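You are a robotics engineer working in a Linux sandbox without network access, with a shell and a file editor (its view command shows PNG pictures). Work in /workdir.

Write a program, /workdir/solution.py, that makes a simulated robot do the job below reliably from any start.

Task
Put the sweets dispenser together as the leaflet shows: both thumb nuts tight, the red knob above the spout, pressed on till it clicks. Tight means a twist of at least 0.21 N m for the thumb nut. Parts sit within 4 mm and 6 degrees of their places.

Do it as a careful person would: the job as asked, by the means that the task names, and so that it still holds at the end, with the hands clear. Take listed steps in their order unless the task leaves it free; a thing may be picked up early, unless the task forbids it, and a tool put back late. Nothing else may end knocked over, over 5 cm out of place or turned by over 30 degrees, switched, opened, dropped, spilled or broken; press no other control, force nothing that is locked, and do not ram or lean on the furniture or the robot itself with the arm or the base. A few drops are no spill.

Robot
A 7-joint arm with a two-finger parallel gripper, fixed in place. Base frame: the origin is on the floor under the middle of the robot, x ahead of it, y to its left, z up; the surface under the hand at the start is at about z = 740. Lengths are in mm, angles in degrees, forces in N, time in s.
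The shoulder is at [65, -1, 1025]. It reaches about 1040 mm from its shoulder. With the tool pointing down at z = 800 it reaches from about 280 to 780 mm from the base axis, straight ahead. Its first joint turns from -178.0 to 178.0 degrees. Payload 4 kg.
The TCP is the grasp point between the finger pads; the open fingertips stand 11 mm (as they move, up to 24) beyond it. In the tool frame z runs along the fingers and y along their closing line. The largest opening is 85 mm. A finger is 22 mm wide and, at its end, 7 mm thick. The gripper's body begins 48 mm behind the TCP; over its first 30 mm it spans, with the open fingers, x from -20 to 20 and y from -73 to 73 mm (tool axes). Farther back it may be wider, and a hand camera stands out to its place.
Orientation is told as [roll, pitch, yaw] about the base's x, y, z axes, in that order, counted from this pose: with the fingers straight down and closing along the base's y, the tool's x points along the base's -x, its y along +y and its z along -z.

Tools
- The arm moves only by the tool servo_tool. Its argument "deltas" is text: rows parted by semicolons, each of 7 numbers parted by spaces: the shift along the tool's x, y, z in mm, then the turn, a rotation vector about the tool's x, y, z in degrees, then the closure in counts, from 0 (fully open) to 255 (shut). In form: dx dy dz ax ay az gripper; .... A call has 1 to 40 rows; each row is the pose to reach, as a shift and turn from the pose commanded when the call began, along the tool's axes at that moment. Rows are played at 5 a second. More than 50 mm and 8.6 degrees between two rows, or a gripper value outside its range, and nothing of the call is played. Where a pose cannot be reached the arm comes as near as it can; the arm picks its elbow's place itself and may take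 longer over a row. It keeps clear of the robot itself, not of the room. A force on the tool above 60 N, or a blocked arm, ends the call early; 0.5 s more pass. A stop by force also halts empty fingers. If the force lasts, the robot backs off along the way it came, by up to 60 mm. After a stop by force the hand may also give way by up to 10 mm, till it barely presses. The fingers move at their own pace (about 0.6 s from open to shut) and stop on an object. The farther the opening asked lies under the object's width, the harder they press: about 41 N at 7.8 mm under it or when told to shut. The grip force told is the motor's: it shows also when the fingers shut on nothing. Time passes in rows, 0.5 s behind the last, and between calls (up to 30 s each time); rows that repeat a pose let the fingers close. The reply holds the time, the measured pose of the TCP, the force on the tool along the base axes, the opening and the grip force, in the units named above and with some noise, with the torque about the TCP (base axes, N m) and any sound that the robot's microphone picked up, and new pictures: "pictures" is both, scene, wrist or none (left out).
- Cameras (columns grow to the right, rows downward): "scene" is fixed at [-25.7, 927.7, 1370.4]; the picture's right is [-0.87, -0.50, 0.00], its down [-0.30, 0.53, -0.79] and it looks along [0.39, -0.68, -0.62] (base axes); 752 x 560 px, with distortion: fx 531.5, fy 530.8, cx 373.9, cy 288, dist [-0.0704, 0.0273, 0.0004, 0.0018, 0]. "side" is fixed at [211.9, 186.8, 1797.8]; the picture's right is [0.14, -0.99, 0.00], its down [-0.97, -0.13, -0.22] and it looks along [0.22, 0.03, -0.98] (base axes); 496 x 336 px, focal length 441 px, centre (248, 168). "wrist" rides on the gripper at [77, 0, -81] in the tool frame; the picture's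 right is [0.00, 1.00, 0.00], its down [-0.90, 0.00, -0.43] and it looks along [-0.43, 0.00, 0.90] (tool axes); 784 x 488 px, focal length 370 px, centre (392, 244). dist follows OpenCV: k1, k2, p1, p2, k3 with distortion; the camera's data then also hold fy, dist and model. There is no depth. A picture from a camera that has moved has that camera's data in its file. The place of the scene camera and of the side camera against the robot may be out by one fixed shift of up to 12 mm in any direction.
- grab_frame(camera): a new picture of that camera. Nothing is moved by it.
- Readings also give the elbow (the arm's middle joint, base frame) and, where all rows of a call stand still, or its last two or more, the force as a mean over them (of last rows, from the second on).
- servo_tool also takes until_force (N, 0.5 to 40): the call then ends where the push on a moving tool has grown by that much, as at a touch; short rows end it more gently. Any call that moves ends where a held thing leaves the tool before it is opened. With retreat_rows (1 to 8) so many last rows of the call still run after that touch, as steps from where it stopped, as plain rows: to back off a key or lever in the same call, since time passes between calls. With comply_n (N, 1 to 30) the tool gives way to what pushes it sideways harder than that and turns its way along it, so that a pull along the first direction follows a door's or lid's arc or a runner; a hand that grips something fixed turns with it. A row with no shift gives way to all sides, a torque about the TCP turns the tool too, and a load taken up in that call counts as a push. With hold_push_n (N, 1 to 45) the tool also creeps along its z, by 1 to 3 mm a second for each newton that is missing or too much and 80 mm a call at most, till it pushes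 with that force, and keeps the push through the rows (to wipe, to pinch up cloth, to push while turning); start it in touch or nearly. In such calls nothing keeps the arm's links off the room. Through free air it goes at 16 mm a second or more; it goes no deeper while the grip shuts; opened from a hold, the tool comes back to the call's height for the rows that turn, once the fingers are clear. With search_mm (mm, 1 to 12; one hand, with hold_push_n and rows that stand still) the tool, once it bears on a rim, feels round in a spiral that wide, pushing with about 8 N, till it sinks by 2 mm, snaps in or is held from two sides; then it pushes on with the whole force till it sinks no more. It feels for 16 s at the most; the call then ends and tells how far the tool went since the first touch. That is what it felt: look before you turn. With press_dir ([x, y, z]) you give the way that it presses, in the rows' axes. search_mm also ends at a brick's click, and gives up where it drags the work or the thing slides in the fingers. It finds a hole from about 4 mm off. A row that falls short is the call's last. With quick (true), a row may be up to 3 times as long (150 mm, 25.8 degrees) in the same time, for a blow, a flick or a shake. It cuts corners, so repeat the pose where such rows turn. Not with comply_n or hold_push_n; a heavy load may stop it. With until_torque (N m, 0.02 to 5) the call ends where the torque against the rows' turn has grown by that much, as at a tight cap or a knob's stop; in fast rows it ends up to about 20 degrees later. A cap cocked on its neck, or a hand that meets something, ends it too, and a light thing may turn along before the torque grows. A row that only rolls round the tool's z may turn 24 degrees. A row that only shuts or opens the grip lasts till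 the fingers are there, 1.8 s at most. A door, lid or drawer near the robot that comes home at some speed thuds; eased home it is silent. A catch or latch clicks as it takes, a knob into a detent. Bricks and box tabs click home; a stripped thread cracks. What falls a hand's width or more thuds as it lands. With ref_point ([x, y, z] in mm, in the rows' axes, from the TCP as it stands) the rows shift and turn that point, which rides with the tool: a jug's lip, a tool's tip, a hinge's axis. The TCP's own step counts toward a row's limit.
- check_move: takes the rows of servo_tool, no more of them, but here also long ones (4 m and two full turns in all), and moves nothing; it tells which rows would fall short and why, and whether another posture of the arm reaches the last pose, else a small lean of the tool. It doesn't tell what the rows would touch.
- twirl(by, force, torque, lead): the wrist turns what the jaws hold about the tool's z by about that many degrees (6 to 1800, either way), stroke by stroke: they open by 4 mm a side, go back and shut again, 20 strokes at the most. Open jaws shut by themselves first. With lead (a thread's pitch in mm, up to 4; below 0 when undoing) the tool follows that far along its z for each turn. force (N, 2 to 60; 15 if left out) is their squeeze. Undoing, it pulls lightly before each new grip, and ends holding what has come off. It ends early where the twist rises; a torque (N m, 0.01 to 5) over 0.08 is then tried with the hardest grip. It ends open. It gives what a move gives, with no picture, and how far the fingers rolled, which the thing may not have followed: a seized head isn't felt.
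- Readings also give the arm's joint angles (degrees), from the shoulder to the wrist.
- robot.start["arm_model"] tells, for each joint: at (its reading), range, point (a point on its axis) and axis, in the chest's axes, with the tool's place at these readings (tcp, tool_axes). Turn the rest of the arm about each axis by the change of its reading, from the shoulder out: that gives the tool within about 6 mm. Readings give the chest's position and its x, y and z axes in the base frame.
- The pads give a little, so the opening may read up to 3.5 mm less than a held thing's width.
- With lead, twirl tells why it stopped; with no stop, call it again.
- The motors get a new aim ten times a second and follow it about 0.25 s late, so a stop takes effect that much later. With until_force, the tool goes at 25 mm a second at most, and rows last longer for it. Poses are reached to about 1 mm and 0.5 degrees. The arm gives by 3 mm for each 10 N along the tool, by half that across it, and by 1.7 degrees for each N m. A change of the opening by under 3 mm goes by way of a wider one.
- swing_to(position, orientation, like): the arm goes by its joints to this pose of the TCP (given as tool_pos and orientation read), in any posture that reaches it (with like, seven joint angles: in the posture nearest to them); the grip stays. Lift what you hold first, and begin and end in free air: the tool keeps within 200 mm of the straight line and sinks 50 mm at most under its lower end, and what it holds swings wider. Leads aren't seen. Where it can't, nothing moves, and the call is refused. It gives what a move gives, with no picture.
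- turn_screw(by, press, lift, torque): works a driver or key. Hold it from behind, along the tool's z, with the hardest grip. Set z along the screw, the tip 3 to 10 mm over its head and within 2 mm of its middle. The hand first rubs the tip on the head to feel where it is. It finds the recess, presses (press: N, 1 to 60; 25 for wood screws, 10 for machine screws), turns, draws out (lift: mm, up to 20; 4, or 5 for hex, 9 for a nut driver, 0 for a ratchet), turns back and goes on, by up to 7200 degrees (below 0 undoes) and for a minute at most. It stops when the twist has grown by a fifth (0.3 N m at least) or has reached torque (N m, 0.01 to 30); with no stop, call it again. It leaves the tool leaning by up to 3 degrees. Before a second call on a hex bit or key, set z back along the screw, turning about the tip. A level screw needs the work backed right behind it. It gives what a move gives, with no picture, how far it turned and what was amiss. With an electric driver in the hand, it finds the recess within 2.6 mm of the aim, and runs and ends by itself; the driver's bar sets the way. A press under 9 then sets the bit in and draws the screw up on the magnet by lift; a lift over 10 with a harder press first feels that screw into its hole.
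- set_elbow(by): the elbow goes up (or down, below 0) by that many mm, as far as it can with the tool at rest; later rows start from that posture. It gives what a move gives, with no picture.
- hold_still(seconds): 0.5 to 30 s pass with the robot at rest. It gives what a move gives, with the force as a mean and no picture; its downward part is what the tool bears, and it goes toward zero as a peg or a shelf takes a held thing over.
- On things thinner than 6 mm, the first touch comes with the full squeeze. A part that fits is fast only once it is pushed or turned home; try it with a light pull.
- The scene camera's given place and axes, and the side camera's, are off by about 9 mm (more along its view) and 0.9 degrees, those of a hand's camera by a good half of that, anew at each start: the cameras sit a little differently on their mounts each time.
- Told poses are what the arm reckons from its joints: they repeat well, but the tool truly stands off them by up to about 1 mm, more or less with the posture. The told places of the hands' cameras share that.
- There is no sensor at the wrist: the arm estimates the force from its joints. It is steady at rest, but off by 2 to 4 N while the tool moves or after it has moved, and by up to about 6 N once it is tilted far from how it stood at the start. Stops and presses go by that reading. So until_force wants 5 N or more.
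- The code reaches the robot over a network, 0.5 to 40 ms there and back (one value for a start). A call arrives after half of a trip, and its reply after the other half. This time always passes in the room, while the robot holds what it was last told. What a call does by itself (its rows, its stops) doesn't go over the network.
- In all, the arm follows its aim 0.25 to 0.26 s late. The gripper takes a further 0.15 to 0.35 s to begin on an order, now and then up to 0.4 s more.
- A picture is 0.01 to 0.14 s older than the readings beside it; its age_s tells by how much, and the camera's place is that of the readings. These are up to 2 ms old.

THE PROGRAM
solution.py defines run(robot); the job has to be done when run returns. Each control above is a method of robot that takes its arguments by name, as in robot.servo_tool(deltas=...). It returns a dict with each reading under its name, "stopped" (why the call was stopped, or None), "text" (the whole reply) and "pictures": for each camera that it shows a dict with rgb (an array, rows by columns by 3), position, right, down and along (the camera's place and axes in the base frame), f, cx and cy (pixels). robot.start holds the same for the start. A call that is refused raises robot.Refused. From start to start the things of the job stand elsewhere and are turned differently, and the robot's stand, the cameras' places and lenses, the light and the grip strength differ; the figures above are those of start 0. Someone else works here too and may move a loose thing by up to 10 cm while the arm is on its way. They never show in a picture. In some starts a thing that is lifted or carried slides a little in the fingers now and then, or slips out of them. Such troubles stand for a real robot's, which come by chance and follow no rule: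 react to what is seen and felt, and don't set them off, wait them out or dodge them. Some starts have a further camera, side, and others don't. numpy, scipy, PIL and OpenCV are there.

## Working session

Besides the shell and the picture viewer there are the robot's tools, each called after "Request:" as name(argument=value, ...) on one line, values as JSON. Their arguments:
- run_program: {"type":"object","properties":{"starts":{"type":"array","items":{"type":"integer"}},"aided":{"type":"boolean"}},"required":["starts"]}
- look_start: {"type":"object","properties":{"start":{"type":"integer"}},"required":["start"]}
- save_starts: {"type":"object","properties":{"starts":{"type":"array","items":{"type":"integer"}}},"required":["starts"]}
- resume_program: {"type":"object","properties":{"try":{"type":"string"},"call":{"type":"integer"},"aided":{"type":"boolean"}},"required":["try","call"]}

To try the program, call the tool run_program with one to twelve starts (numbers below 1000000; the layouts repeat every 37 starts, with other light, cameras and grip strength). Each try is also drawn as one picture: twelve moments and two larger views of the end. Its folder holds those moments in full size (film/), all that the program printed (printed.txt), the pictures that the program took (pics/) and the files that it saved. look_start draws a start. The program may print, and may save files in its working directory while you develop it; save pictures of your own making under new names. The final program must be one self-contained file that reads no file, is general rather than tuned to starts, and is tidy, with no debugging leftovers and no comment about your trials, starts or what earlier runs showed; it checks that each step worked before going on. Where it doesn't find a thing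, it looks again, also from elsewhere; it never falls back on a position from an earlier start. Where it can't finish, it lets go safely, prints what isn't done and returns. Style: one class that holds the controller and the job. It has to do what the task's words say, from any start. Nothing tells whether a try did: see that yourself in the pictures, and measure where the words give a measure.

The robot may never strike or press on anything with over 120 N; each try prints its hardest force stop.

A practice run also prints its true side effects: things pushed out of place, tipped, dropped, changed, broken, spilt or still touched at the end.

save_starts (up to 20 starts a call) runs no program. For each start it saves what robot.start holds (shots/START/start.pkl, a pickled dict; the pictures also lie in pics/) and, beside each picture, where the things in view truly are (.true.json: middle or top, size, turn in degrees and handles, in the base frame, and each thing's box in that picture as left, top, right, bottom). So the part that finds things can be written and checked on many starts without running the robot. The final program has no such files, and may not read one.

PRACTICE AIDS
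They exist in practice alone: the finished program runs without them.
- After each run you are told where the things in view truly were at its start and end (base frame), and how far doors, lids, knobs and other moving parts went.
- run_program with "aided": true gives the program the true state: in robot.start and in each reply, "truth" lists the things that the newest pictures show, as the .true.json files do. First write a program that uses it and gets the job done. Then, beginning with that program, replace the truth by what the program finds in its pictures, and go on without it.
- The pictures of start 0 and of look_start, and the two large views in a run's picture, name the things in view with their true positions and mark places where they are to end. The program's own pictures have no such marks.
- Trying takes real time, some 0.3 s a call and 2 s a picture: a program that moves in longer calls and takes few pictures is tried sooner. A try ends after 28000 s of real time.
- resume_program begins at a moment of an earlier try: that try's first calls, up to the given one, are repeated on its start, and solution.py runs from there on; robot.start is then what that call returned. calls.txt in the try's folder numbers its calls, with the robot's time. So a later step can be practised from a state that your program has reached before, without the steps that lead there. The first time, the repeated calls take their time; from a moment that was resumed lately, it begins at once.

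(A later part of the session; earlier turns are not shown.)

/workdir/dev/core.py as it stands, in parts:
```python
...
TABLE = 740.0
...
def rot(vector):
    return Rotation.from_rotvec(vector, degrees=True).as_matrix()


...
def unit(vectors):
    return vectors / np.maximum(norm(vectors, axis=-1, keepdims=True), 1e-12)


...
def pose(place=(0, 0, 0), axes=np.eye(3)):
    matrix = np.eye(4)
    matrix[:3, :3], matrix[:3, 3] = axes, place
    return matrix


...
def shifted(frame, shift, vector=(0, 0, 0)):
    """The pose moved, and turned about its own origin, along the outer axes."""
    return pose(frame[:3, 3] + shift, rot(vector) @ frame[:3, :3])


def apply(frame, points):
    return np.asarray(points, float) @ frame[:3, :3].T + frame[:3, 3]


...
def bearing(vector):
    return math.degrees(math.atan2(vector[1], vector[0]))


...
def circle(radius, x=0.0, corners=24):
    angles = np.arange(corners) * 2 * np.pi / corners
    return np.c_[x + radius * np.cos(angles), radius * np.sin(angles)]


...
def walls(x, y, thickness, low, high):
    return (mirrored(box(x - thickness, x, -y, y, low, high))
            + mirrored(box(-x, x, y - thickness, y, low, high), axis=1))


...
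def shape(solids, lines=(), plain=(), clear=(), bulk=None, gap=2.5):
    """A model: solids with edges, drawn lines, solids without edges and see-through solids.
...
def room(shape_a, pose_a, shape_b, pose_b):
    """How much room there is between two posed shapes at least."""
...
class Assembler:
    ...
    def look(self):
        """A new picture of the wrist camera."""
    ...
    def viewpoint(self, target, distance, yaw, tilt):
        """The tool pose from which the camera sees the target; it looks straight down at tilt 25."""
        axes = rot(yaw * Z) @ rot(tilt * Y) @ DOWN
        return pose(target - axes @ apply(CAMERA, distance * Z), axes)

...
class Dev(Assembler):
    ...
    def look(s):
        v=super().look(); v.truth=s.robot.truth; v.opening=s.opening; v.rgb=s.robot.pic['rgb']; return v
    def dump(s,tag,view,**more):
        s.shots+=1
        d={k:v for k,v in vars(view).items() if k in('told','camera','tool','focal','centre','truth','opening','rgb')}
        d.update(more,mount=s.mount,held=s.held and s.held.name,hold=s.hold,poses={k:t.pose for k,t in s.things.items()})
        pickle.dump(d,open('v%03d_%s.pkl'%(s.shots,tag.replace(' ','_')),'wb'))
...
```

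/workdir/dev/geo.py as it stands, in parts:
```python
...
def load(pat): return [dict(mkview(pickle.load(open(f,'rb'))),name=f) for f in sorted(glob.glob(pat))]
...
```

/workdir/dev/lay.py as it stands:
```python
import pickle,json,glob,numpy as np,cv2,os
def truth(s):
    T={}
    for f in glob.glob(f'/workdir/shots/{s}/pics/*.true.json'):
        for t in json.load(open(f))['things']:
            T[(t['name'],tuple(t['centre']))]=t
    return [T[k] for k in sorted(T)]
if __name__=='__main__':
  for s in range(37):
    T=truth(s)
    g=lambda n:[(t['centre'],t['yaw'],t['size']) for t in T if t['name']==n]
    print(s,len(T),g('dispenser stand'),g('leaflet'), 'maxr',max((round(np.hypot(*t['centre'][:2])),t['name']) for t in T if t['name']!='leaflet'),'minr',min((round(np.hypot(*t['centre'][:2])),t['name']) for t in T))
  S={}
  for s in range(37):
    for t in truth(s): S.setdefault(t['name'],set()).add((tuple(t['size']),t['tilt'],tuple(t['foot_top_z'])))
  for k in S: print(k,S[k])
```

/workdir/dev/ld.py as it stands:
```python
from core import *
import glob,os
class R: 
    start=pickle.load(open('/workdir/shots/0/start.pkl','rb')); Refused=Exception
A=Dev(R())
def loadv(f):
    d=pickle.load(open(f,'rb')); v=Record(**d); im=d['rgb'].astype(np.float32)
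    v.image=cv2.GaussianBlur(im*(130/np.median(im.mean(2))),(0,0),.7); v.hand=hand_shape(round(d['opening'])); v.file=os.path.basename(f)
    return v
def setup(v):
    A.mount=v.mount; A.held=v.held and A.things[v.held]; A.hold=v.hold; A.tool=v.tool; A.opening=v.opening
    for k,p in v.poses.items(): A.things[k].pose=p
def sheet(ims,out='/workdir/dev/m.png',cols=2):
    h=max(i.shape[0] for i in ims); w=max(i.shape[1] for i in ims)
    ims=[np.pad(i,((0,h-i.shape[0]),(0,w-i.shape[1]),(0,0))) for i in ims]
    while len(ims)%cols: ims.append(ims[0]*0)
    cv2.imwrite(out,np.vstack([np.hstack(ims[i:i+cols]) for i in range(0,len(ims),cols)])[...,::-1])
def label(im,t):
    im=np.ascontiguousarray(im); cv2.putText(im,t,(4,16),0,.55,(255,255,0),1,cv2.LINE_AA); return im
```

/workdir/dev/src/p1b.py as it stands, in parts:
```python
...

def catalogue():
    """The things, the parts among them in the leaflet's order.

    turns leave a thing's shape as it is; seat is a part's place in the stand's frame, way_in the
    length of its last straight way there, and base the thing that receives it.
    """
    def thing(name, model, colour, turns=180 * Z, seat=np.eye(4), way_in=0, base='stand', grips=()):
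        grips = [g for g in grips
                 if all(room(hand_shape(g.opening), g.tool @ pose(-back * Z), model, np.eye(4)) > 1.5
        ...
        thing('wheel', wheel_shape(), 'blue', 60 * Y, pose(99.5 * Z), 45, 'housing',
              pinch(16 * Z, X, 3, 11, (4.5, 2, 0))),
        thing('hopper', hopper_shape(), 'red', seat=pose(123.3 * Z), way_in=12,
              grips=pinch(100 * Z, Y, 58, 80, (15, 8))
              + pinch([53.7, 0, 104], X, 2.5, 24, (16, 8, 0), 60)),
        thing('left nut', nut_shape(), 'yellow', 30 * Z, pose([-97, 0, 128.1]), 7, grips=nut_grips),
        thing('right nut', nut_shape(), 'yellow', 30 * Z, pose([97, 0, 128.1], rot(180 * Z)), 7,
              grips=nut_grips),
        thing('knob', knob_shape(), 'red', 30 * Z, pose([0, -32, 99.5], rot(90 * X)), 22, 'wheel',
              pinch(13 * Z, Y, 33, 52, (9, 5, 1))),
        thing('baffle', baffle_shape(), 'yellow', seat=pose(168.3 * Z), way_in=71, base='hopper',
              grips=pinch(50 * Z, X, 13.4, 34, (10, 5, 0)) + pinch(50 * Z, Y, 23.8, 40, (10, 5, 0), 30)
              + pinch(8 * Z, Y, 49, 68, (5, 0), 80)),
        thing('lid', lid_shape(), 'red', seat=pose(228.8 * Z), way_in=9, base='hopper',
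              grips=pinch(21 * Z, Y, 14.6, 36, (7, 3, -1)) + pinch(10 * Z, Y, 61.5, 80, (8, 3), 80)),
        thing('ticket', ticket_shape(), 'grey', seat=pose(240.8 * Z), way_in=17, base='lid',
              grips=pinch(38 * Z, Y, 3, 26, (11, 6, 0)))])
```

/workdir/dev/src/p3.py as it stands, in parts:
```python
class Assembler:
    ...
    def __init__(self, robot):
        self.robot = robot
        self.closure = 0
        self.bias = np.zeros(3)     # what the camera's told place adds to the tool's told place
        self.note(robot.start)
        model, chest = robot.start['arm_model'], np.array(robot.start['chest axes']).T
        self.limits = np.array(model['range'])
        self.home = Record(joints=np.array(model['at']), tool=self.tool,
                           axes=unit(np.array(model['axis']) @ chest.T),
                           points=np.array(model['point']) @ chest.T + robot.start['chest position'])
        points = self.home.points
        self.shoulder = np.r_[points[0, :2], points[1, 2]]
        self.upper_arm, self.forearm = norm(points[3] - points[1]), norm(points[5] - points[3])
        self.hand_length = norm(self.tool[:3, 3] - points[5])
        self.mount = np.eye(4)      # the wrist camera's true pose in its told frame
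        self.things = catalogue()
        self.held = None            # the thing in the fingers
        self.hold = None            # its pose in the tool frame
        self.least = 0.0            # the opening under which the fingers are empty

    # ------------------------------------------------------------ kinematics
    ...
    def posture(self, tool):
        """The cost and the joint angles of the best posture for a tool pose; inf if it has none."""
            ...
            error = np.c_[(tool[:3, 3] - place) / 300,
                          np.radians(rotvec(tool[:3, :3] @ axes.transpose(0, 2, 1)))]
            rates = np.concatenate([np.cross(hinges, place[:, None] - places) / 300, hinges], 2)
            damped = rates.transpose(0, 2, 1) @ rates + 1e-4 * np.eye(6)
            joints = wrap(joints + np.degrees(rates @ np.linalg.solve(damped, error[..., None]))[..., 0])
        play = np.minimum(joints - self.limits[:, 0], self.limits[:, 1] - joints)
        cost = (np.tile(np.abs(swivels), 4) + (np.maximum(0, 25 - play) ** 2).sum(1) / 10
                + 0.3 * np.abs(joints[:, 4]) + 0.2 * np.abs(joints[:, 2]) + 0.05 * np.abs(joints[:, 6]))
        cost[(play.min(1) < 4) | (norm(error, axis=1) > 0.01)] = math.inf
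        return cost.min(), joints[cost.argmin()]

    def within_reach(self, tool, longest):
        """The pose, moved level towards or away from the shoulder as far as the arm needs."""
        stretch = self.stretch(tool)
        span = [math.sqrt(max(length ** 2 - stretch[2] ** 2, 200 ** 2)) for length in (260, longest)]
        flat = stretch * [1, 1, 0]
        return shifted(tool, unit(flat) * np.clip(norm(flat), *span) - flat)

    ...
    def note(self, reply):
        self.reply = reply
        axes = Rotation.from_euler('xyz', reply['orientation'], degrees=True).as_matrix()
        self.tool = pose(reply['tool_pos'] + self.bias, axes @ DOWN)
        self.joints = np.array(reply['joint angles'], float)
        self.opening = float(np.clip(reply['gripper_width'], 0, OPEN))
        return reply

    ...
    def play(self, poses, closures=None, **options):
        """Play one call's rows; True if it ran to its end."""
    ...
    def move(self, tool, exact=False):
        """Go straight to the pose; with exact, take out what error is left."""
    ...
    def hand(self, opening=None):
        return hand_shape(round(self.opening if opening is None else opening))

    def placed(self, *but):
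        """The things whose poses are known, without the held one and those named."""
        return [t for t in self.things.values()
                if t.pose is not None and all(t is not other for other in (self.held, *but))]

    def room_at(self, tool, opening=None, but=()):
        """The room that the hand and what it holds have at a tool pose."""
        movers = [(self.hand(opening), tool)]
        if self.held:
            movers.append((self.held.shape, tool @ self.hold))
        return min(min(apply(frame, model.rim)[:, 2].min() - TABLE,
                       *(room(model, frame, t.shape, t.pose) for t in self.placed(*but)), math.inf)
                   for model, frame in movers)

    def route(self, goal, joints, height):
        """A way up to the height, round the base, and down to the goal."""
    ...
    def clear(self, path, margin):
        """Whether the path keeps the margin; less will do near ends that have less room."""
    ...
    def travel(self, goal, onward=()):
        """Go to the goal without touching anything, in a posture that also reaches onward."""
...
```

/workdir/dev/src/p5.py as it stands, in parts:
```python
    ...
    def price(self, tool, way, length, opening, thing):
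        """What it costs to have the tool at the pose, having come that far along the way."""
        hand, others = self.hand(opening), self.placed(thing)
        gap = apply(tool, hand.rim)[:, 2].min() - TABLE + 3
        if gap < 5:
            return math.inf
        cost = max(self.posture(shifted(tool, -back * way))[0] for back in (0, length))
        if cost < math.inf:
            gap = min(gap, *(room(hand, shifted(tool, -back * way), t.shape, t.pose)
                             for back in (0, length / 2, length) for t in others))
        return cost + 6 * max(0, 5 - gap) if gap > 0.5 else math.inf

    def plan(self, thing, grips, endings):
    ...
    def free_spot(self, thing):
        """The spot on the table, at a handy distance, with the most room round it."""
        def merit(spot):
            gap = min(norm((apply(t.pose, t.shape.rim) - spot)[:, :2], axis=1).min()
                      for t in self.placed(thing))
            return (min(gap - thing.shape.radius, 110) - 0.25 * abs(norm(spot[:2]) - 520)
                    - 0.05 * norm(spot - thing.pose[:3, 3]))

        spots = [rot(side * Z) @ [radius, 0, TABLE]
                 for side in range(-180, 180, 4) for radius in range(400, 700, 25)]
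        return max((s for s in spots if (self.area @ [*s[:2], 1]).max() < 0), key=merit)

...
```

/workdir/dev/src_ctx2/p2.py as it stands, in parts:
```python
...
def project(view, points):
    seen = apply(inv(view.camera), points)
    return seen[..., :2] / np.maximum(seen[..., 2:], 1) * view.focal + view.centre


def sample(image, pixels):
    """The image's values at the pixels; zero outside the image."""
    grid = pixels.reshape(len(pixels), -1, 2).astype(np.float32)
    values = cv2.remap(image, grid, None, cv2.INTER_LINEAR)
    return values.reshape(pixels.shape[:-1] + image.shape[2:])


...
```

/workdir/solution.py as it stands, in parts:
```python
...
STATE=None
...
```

View /workdir/dev/m.png

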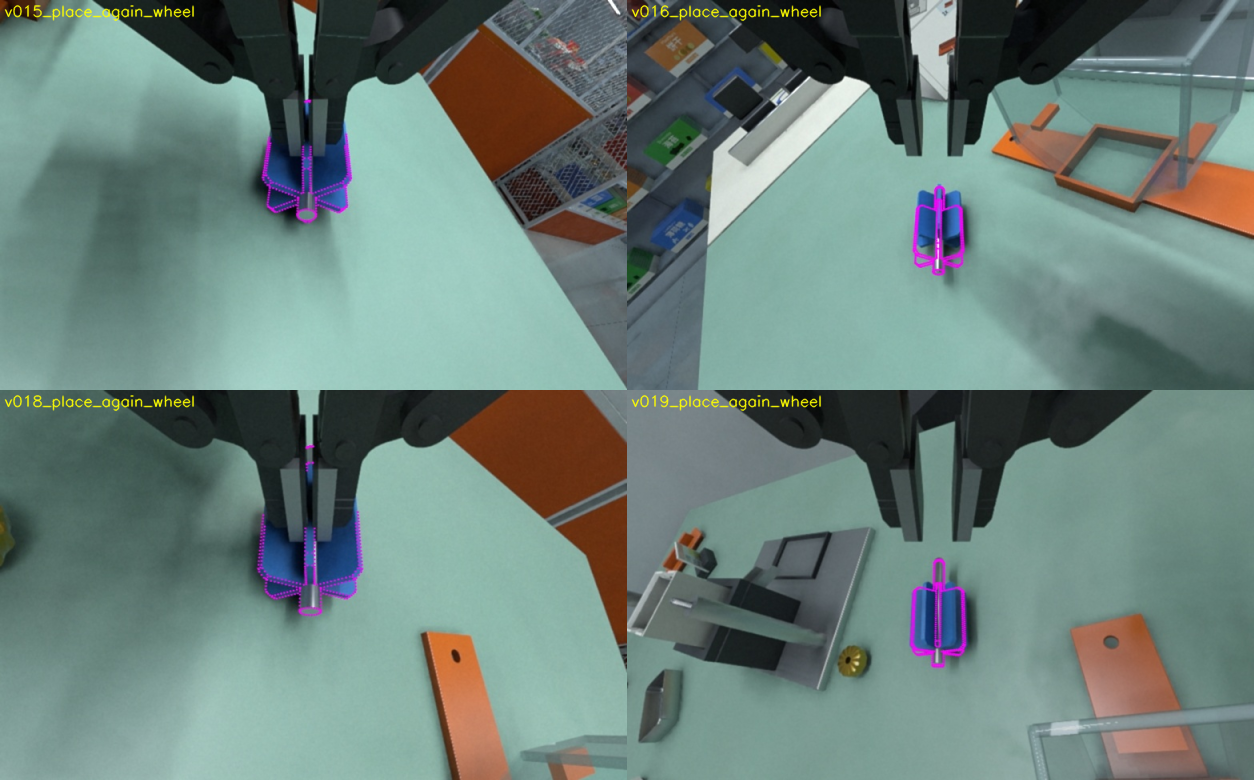

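```bash
cd /workdir/dev
cat > t2.py <<'E'
from ld import *
from lay import truth
print({t['name']:t['size'] for s in (0,2,5) for t in truth(s)})
import matplotlib
E
OMP_NUM_THREADS=1 python3 t2.py 2>&1 | tail -3 | cut -c1-700; cat > t3.py <<'E'
import pickle,numpy as np,cv2
ims=[]
for s in range(0,37,3):
  st=pickle.load(open(f'/workdir/shots/{s}/start.pkl','rb'))
  for cam in('scene','wrist'):
    im=cv2.GaussianBlur(st['pictures'][cam]['rgb'].astype(np.float32),(0,0),1)+8
    L=np.log(im); a=L[...,0]-L[...,1]; b=L[...,2]-L[...,1]
    H=np.histogram2d(b.ravel(),a.ravel(),130,[[-.8,.5],[-.8,.5]])[0]
    H=cv2.applyColorMap(np.clip(np.log1p(H)*26,0,255).astype(np.uint8),cv2.COLORMAP_JET); H[80,::4]=255; H[::4,80]=255
    cv2.putText(H,f'{s}{cam[0]}',(2,12),0,.4,(255,255,255)); ims.append(H)
while len(ims)%8: ims.append(ims[0]*0)
cv2.imwrite('m.png',np.vstack([np.hstack(ims[i:i+8]) for i in range(0,len(ims),8)]))
E
python3 t3.py
```

```text
  File "/workdir/dev/t2.py", line 4, in <module>
    import matplotlib
ModuleNotFoundError: No module named 'matplotlib'
```

View /workdir/dev/m.png

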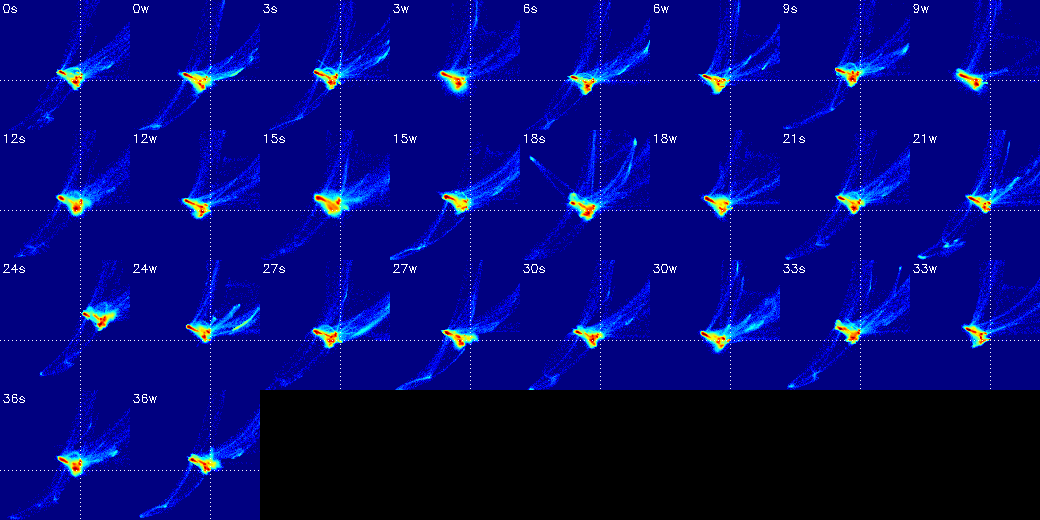

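```bash
cd /workdir/dev; cat > t2.py <<'E'
from ld import *
from lay import truth
print({t['name']:t['size'] for s in (0,2,5) for t in truth(s)})
ims=[]
for f in ['5/v002','5/v003','13/v002','7/v003']:
    v=loadv(glob.glob(f'../runs/029_start{f}*.pkl')[0])
    logs=np.log(v.image+8); c=logs[...,::2]-logs[...,1:2]
    lo,hi=np.percentile(c[::4,::4,0],(6,20)); t=np.median(c[(c[...,0]>lo)&(c[...,0]<hi)],axis=0); d=c-t
    ims+=[v.rgb,np.clip(np.dstack([128+d[...,0]*400,128+0*d[...,0],128+d[...,1]*400]),0,255).astype(np.uint8)]
sheet(ims)
E
OMP_NUM_THREADS=1 python3 t2.py 2>&1 | tail -3 | cut -c1-700
```

```text
{'catch dish': [90.0, 51.0, 22.0], 'dispenser knob': [34.0, 34.0, 24.0], 'dispenser stand': [230.0, 177.0, 136.0], 'hopper baffle': [101.0, 49.0, 60.0], 'hopper lid': [114.0, 62.0, 28.0], 'paddle wheel': [42.0, 38.0, 85.0], 'sweets hopper': [220.0, 58.0, 115.0], 'sweets ticket': [70.0, 3.0, 50.0], 'thumb nut': [28.0, 28.0, 15.0], 'wheel housing': [58.0, 58.0, 53.0], 'ticket rest': [60.0, 36.0, 16.0]}
```

View /workdir/dev/m.png

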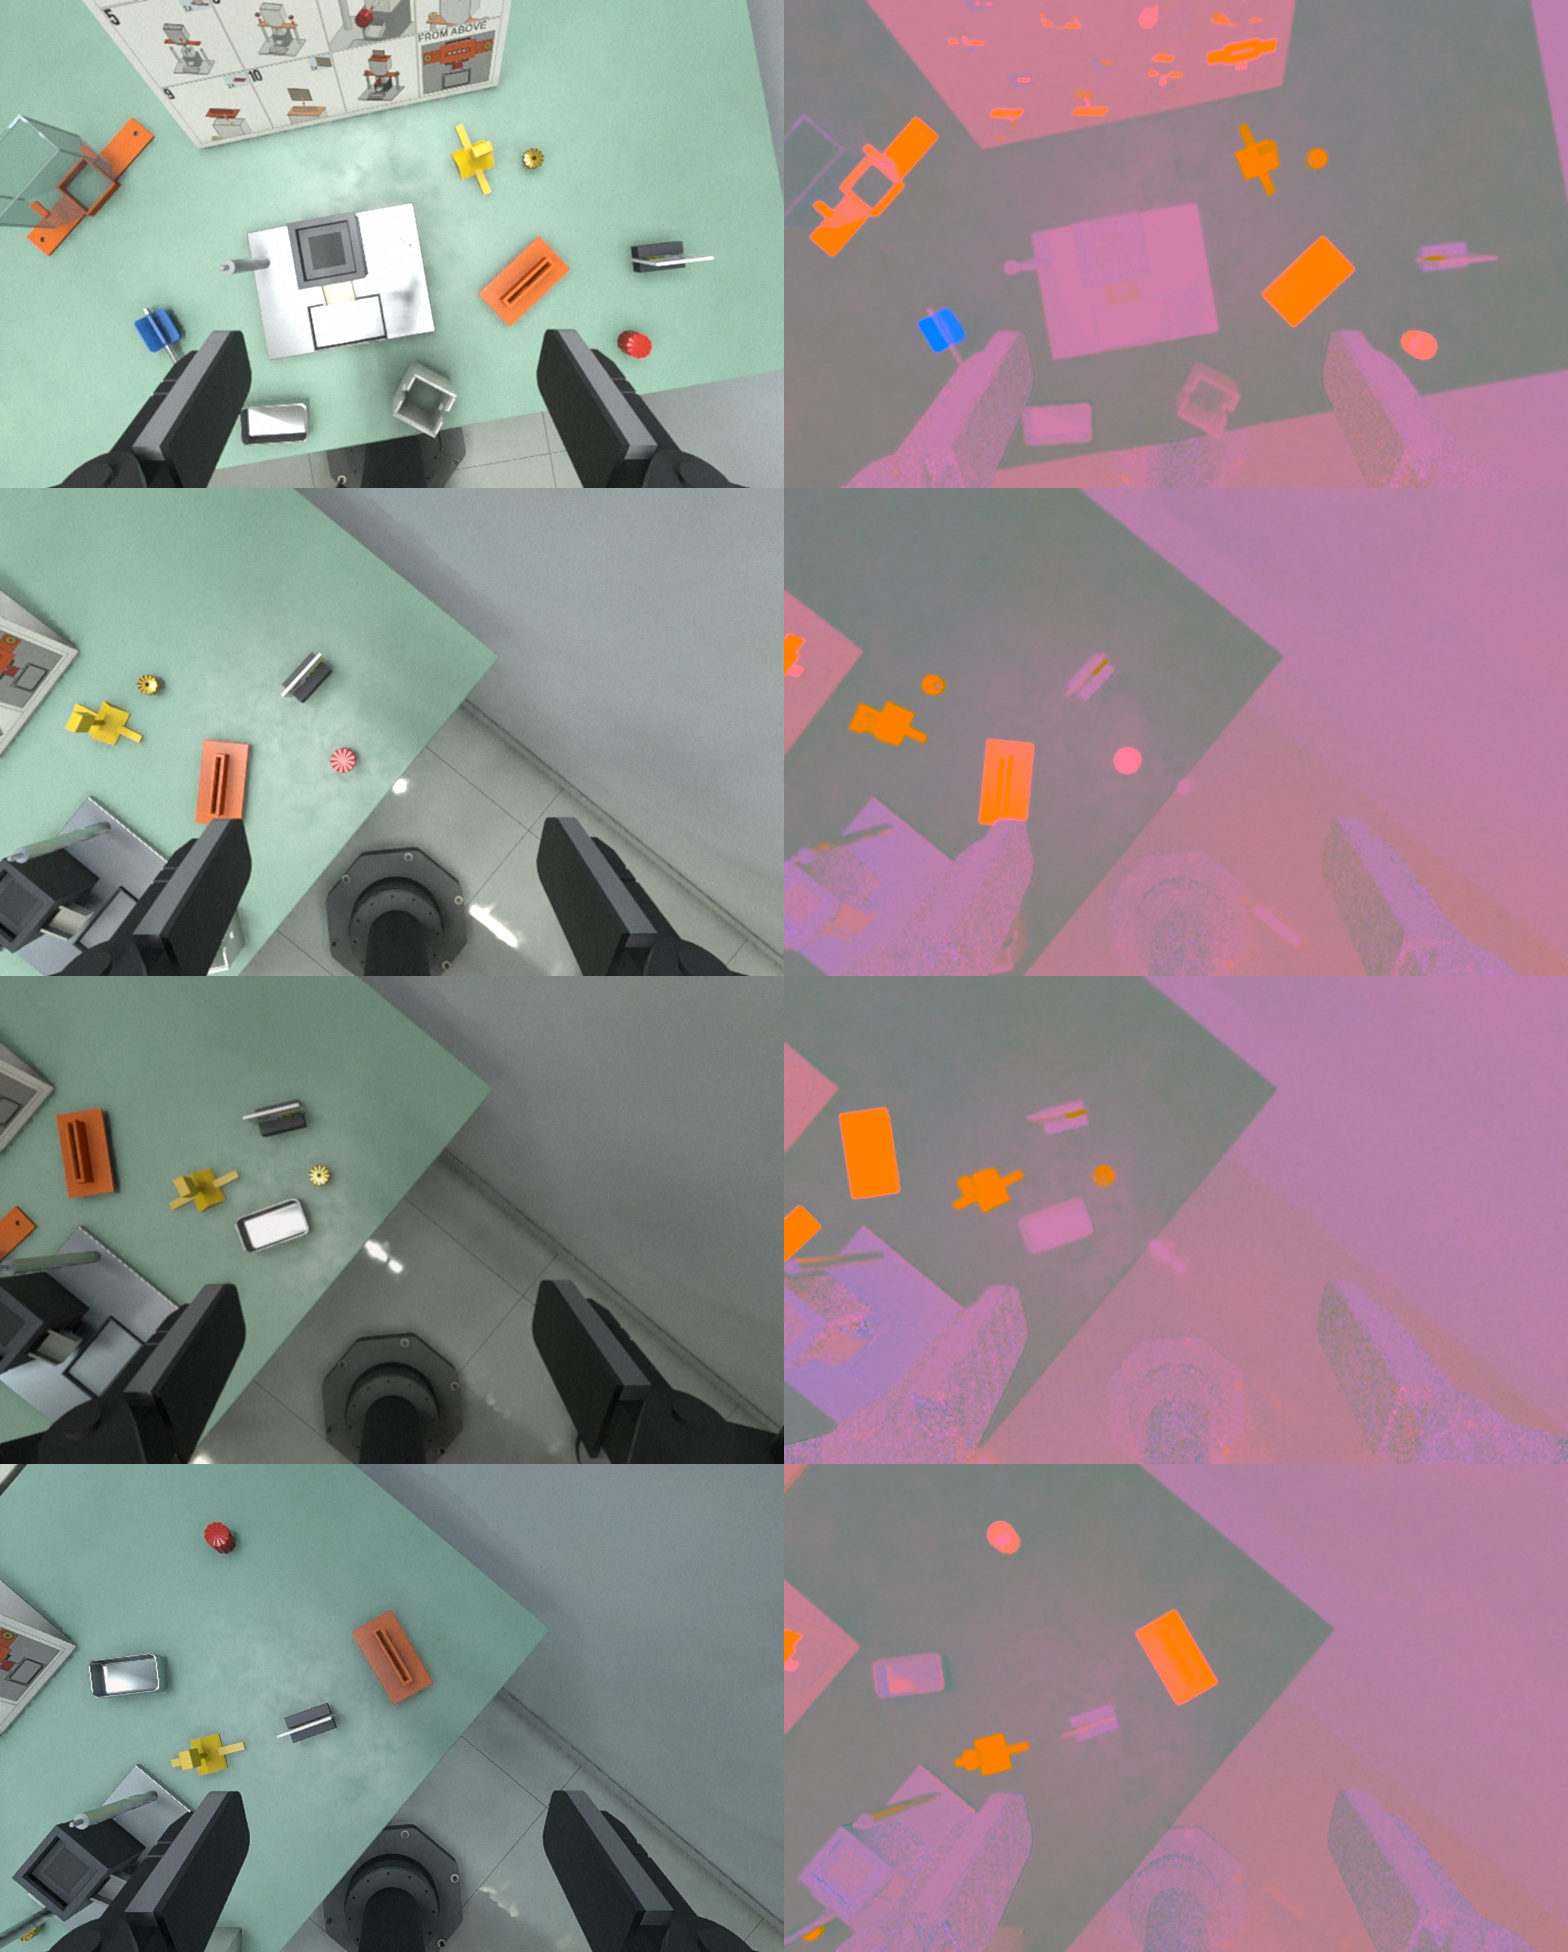

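```bash
cd /workdir/dev; cat >> src/p2.py <<'E'


def silhouette(view, model, frame, grow=4):
    """Where the model covers the picture, grown by some pixels."""
    mask = np.zeros(view.image.shape[:2], np.uint8)
    for solid in model.solids:
        pixels = project(view, apply(frame, solid)).clip(-9000, 9000).round().astype(np.int32)
        cv2.fillConvexPoly(mask, cv2.convexHull(pixels), 1)
    return cv2.dilate(mask, np.ones((2 * grow + 1, 2 * grow + 1), np.uint8)) > 0


def colours(image):
    """How much each pixel is red, yellow, blue or, as 'any', unlike the green table."""
    logs = np.log(image + 8)
    tint = logs[..., ::2] - logs[..., 1:2]      # red and blue against green
    low, high = np.percentile(tint[::4, ::4, 0], (3, 12))
    tint -= np.median(tint[(tint[..., 0] >= low) & (tint[..., 0] <= high)], axis=0)
    grey = np.float32([0.18, 0.09])             # as seen from the table's tint
    pale, off = tint @ grey / (grey @ grey), np.abs(tint @ (grey[::-1] * [1, -1])) / (grey @ grey)
    plain = np.float32((pale < 0.6) & (off < 0.4))
    sheen = cv2.blur(plain * pale, (71, 71)) / (cv2.blur(plain, (71, 71)) + 0.02)
    maps = {'any': np.maximum(np.abs(pale - sheen) / (1 - sheen), off - 0.1) * 2.5 - 0.6}
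    hue = np.degrees(np.arctan2(*(tint - grey).transpose(2, 0, 1)[::-1]))
    for name, middle, width in (('red', -15, 34), ('yellow', -76, 27), ('blue', 130, 35)):
        maps[name] = (norm(tint - grey, axis=2) - 0.15) * 6 * (np.abs(hue - middle) < width)
    return {name: np.float32(values.clip(0, 1)) for name, values in maps.items()}


def footprint(model, frame, cell):
    """A pattern that counts the cells under the model for it, and those round them against it."""
    margin, half = max(2, round(model.radius / 8 / cell)), math.ceil(model.radius / cell)
    mask = np.zeros((2 * (half + margin) + 1,) * 2, np.uint8)
    for solid in model.solids:
        corners = (solid - model.middle) @ frame[1::-1, :3].T / cell + half + margin
        cv2.fillConvexPoly(mask, cv2.convexHull(np.int32(corners * 16)), 1, shift=4)
    ring = cv2.dilate(mask, np.ones((2 * margin + 1,) * 2, np.uint8)) - mask
    return np.float32(mask / mask.sum() - ring / ring.sum())
E
python3 - <<'E'
p=open('/workdir/dev/src/p1b.py').read()
p=p.replace("'grey'","'any'")
p=p.replace('''def catalogue():''','''def resting_poses(model, turns):
    """The different ways in which a model can lie on the table, the steadiest first."""
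    planes = np.unique(ConvexHull(model.rim).equations.round(4), axis=0)
    centre = np.average([s.mean(0) for s in model.solids], 0,
                        [ConvexHull(s).volume for s in model.solids])
    heights = -(planes @ [*centre, 1])
    found = []
    for height, plane in sorted(zip(heights, planes), key=lambda pair: pair[0]):
        up = -plane[:3]
        if ((planes @ [*(centre - height * up), 1]).max() < 0.05
                and all(f[2, :3] @ spin[:3, :3] @ up < 0.96 for f in found for spin in turns)):
            side = unit(np.cross(Y if abs(up[1]) < 0.9 else Z, up))
            found.append(pose((TABLE - plane[3]) * Z, np.array([side, np.cross(up, side), up])))
    return found


def catalogue():''')
p=p.replace("pose([0, -32, 99.5]","pose([0, -35, 99.5]").replace("rot(90 * X)), 22,","rot(90 * X)), 19,").replace("228.8","230.3").replace("240.8","242.3")
open('/workdir/dev/src/p1b.py','w').write(p)
p=open('/workdir/dev/src/p3.py').read()
p=p.replace('''        self.things = catalogue()
''','''        self.things = catalogue()
        self.table = np.zeros((260, 260), np.uint8)     # the cells of 10 mm seen to be table top
        self.edges = np.zeros((0, 3))                   # the lines round these cells
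        self.walls = np.zeros((0, 3))                   # those that the arm must stay within
''')
p=p.replace('''        cost[(play.min(1) < 4) | (norm(error, axis=1) > 0.01)] = math.inf
''','''        cost[(play.min(1) < 4) | (norm(error, axis=1) > 0.01)
             | (self.wall_room(places[:, 3]) < 110)] = math.inf
''')
p=p.replace('''    def room_at(self, tool, opening=None, but=()):''','''    def wall_room(self, points):
        return -(points[:, :2] @ self.walls[:, :2].T + self.walls[:, 2]).max(1, initial=-math.inf)

    def room_for(self, model, frame, things):
        """The room between a posed model and the table, what lies beyond it, and the things."""
        rim = apply(frame, model.rim)
        return min(rim[:, 2].min() - TABLE, self.wall_room(rim).min(),
                   *(room(model, frame, t.shape, t.pose) for t in things))

    def room_at(self, tool):''')
p=p.replace('''        movers = [(self.hand(opening), tool)]
        if self.held:
            movers.append((self.held.shape, tool @ self.hold))
        return min(min(apply(frame, model.rim)[:, 2].min() - TABLE,
                       *(room(model, frame, t.shape, t.pose) for t in self.placed(*but)), math.inf)
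                   for model, frame in movers)
''','''        movers = [(self.hand(), tool)]
        if self.held:
            movers.append((self.held.shape, tool @ self.hold))
        return min(self.room_for(model, frame, self.placed()) for model, frame in movers)
''')
open('/workdir/dev/src/p3.py','w').write(p)
p=open('/workdir/dev/src/p5.py').read()
p=p.replace('''        gap = apply(tool, hand.rim)[:, 2].min() - TABLE + 3
        if gap < 5:
            return math.inf
        cost = max(self.posture(shifted(tool, -back * way))[0] for back in (0, length))
        if cost < math.inf:
            gap = min(gap, *(room(hand, shifted(tool, -back * way), t.shape, t.pose)
                             for back in (0, length / 2, length) for t in others))
        return cost + 6 * max(0, 5 - gap) if gap > 0.5 else math.inf
''','''        if self.room_for(hand, tool, []) < 2.5:
            return math.inf
        cost = max(self.posture(shifted(tool, -back * way))[0] for back in (0, length))
        if cost == math.inf:
            return cost
        gap = min(self.room_for(hand, shifted(tool, -back * way), others)
                  for back in (0, length / 2, length))
        return cost + 6 * max(0, 5 - gap) if gap > 0.5 else math.inf
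''')
p=p.replace("(self.area @ [*s[:2], 1]).max() < 0","(self.edges @ [*s[:2], 1]).max() < -130")
open('/workdir/dev/src/p5.py','w').write(p)
E
cat > src/p4b.py <<'E'

    # ------------------------------------------------------------ finding

    def overview(self):
        """Look, sort the picture's colours, and add the table top in it to the known one."""
        view = self.look()
        view.colours = colours(view.image)
        cells = np.dstack([*np.mgrid[-1300:1300:10, -1300:1300:10], np.full((260, 260), TABLE)])
        seen = sample(1 - view.colours['any'], project(view, cells)) > 0.5
        seen &= apply(inv(view.camera), cells)[..., 2] > 100
        self.table |= cv2.morphologyEx(np.uint8(seen), cv2.MORPH_OPEN, np.ones((4, 4), np.uint8))
        outlines = cv2.findContours(self.table, cv2.RETR_EXTERNAL, cv2.CHAIN_APPROX_SIMPLE)[0]
        if not outlines:
            raise RuntimeError('the table is not in view')
        corners = cv2.approxPolyDP(cv2.convexHull(max(outlines, key=cv2.contourArea)), 2, True)
        self.edges = ConvexHull(corners[:, 0, ::-1] * 10.0 - 1300).equations
        self.walls = self.edges[self.edges[:, 2] < -180]
        return view

    def survey(self, radius=600, spacing=28):
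        """Pictures from high above, all along the table, without leaving it."""
        self.move(self.within_reach(shifted(self.tool, max(0, 1120 - self.tool[2, 3]) * Z), 715))
        views, spots = [], {side: rot(side * Z) @ [radius, 0, TABLE] for side in range(-120, 125, 4)}
        while True:
            sides = [side for side, spot in spots.items() if self.wall_room(spot[None])[0] > 170
                     and (self.edges @ [*spot[:2], 1]).max() < 30]
            if not sides:
                return views
            side = min(sides, key=lambda s: abs(s - bearing(self.tool[:3, 3])))
            self.travel(self.viewpoint(spots[side], 540, side + 180, 25))
            views.append(self.overview())
            spots = {s: spot for s, spot in spots.items() if abs(s - side) >= spacing}
E
cat > m10.py <<'E'
def run(robot):
    a=Dev(robot,STATE); v=a.overview(); a.dump('first',v)
    V=a.survey()
    for v in V: a.dump('survey',v)
    print([round(bearing(v.tool[:3,3])) for v in V],a.walls.round(2).tolist())
E
python3 build.py m10.py; cat > t2.py <<'E'
from ld import *
ims=[]
for s in range(37):
    st=pickle.load(open(f'/workdir/shots/{s}/start.pkl','rb'))
    A.robot.r.grab_frame=lambda camera: dict(st,text='')
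    A.bias*=0; A.note(st); A.table*=0; v=A.overview()
    spots={side: rot(side*Z)@[600,0,TABLE] for side in range(-120,125,4)}
    ok=[side for side,spot in spots.items() if A.wall_room(spot[None])[0]>170 and (A.edges@[*spot[:2],1]).max()<30]
    up=shifted(A.tool,(1120-A.tool[2,3])*Z); r=[]
    if ok:
        side=min(ok,key=lambda s:abs(s-bearing(A.tool[:3,3]))); g=A.viewpoint(spots[side],540,side+180,25); A.tool=up
        for t in A.things.values(): t.pose=None
        c,j=A.posture(g); r=[round(A.room_at(up)),round(c,0)]
        if j is not None: r.append(A.clear(A.route(g,j,800),30))
    print(s,ok[:1],ok[-1:],r,end=' | ')
    im=np.dstack([A.table*120]*3)[::-1,::-1].copy()
    g=np.dstack([*np.mgrid[-1300:1300:10,-1300:1300:10]]).reshape(-1,2); im[...,0]+=np.uint8(A.wall_room(g).reshape(260,260)[::-1,::-1]<0)*100
    for p in [(0,0),up[:2,3]]: cv2.circle(im,(int(130-p[1]/10),int(130-p[0]/10)),2,(255,255,0),-1)
    ims.append(label(im[:160,30:230],str(s)))
sheet(ims,cols=8)
E
OMP_NUM_THREADS=1 python3 t2.py
```

```text
0 [48] [84] [294, np.float64(1.0), True] | 1 [0] [28] [129, np.float64(1.0), True] | 2 [0] [52] [298, np.float64(1.0), True] | 3 [8] [44] [240, np.float64(0.0), True] | 4 [4] [40] [294, np.float64(1.0), True] | 5 [24] [88] [297, np.float64(1.0), True] | 6 [4] [56] [239, np.float64(1.0), True] | 7 [12] [88] [311, np.float64(1.0), True] | 8 [-4] [68] [345, np.float64(1.0), True] | 9 [-4] [32] [50, np.float64(0.0), True] | 10 [-16] [36] [233, np.float64(1.0), True] | 11 [48] [92] [267, np.float64(1.0), True] | 12 [-8] [24] [205, np.float64(0.0), True] | 13 [0] [28] [95, np.float64(0.0), True] | 14 [8] [28] [163, np.float64(0.0), True] | 15 [-4] [36] [281, np.float64(0.0), True] | 16 [-4] [36] [56, np.float64(0.0), True] | 17 [-56] [-8] [275, np.float64(1.0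), True] | 18 [-24] [24] [240, np.float64(0.0), True] | 19 [-52] [4] [236, np.float64(1.0), True] | 20 [16] [92] [319, np.float64(1.0), True] | 21 [4] [40] [51, np.float64(1.0), True] | 22 [-24] [24] [295, np.float64(0.0), True] | 23 [12] [60] [201, np.float64(1.0), True] | 24 [12] [48] [290, np.float64(1.0), True] | 25 [8] [44] [222, np.float64(0.0), True] | 26 [8] [32] [199, np.float64(0.0), True] | 27 [48] [80] [272, np.float64(1.0), True] | 28 [4] [56] [336, np.float64(1.0), True] | 29 [28] [72] [275, np.float64(1.0), True] | 30 [0] [60] [264, np.float64(1.0), True] | 31 [28] [88] [294, np.float64(1.0), True] | 32 [4] [28] [60, np.float64(1.0), True] | 33 [4] [48] [261, np.float64(1.0), True] | 34 [0] [20] [148, np.float64(0.0), True] | 35 [-28] [4] [250, np.float64(1.0), True] | 36 [24] [80] [320, np.float64(1.0), True] | 
```

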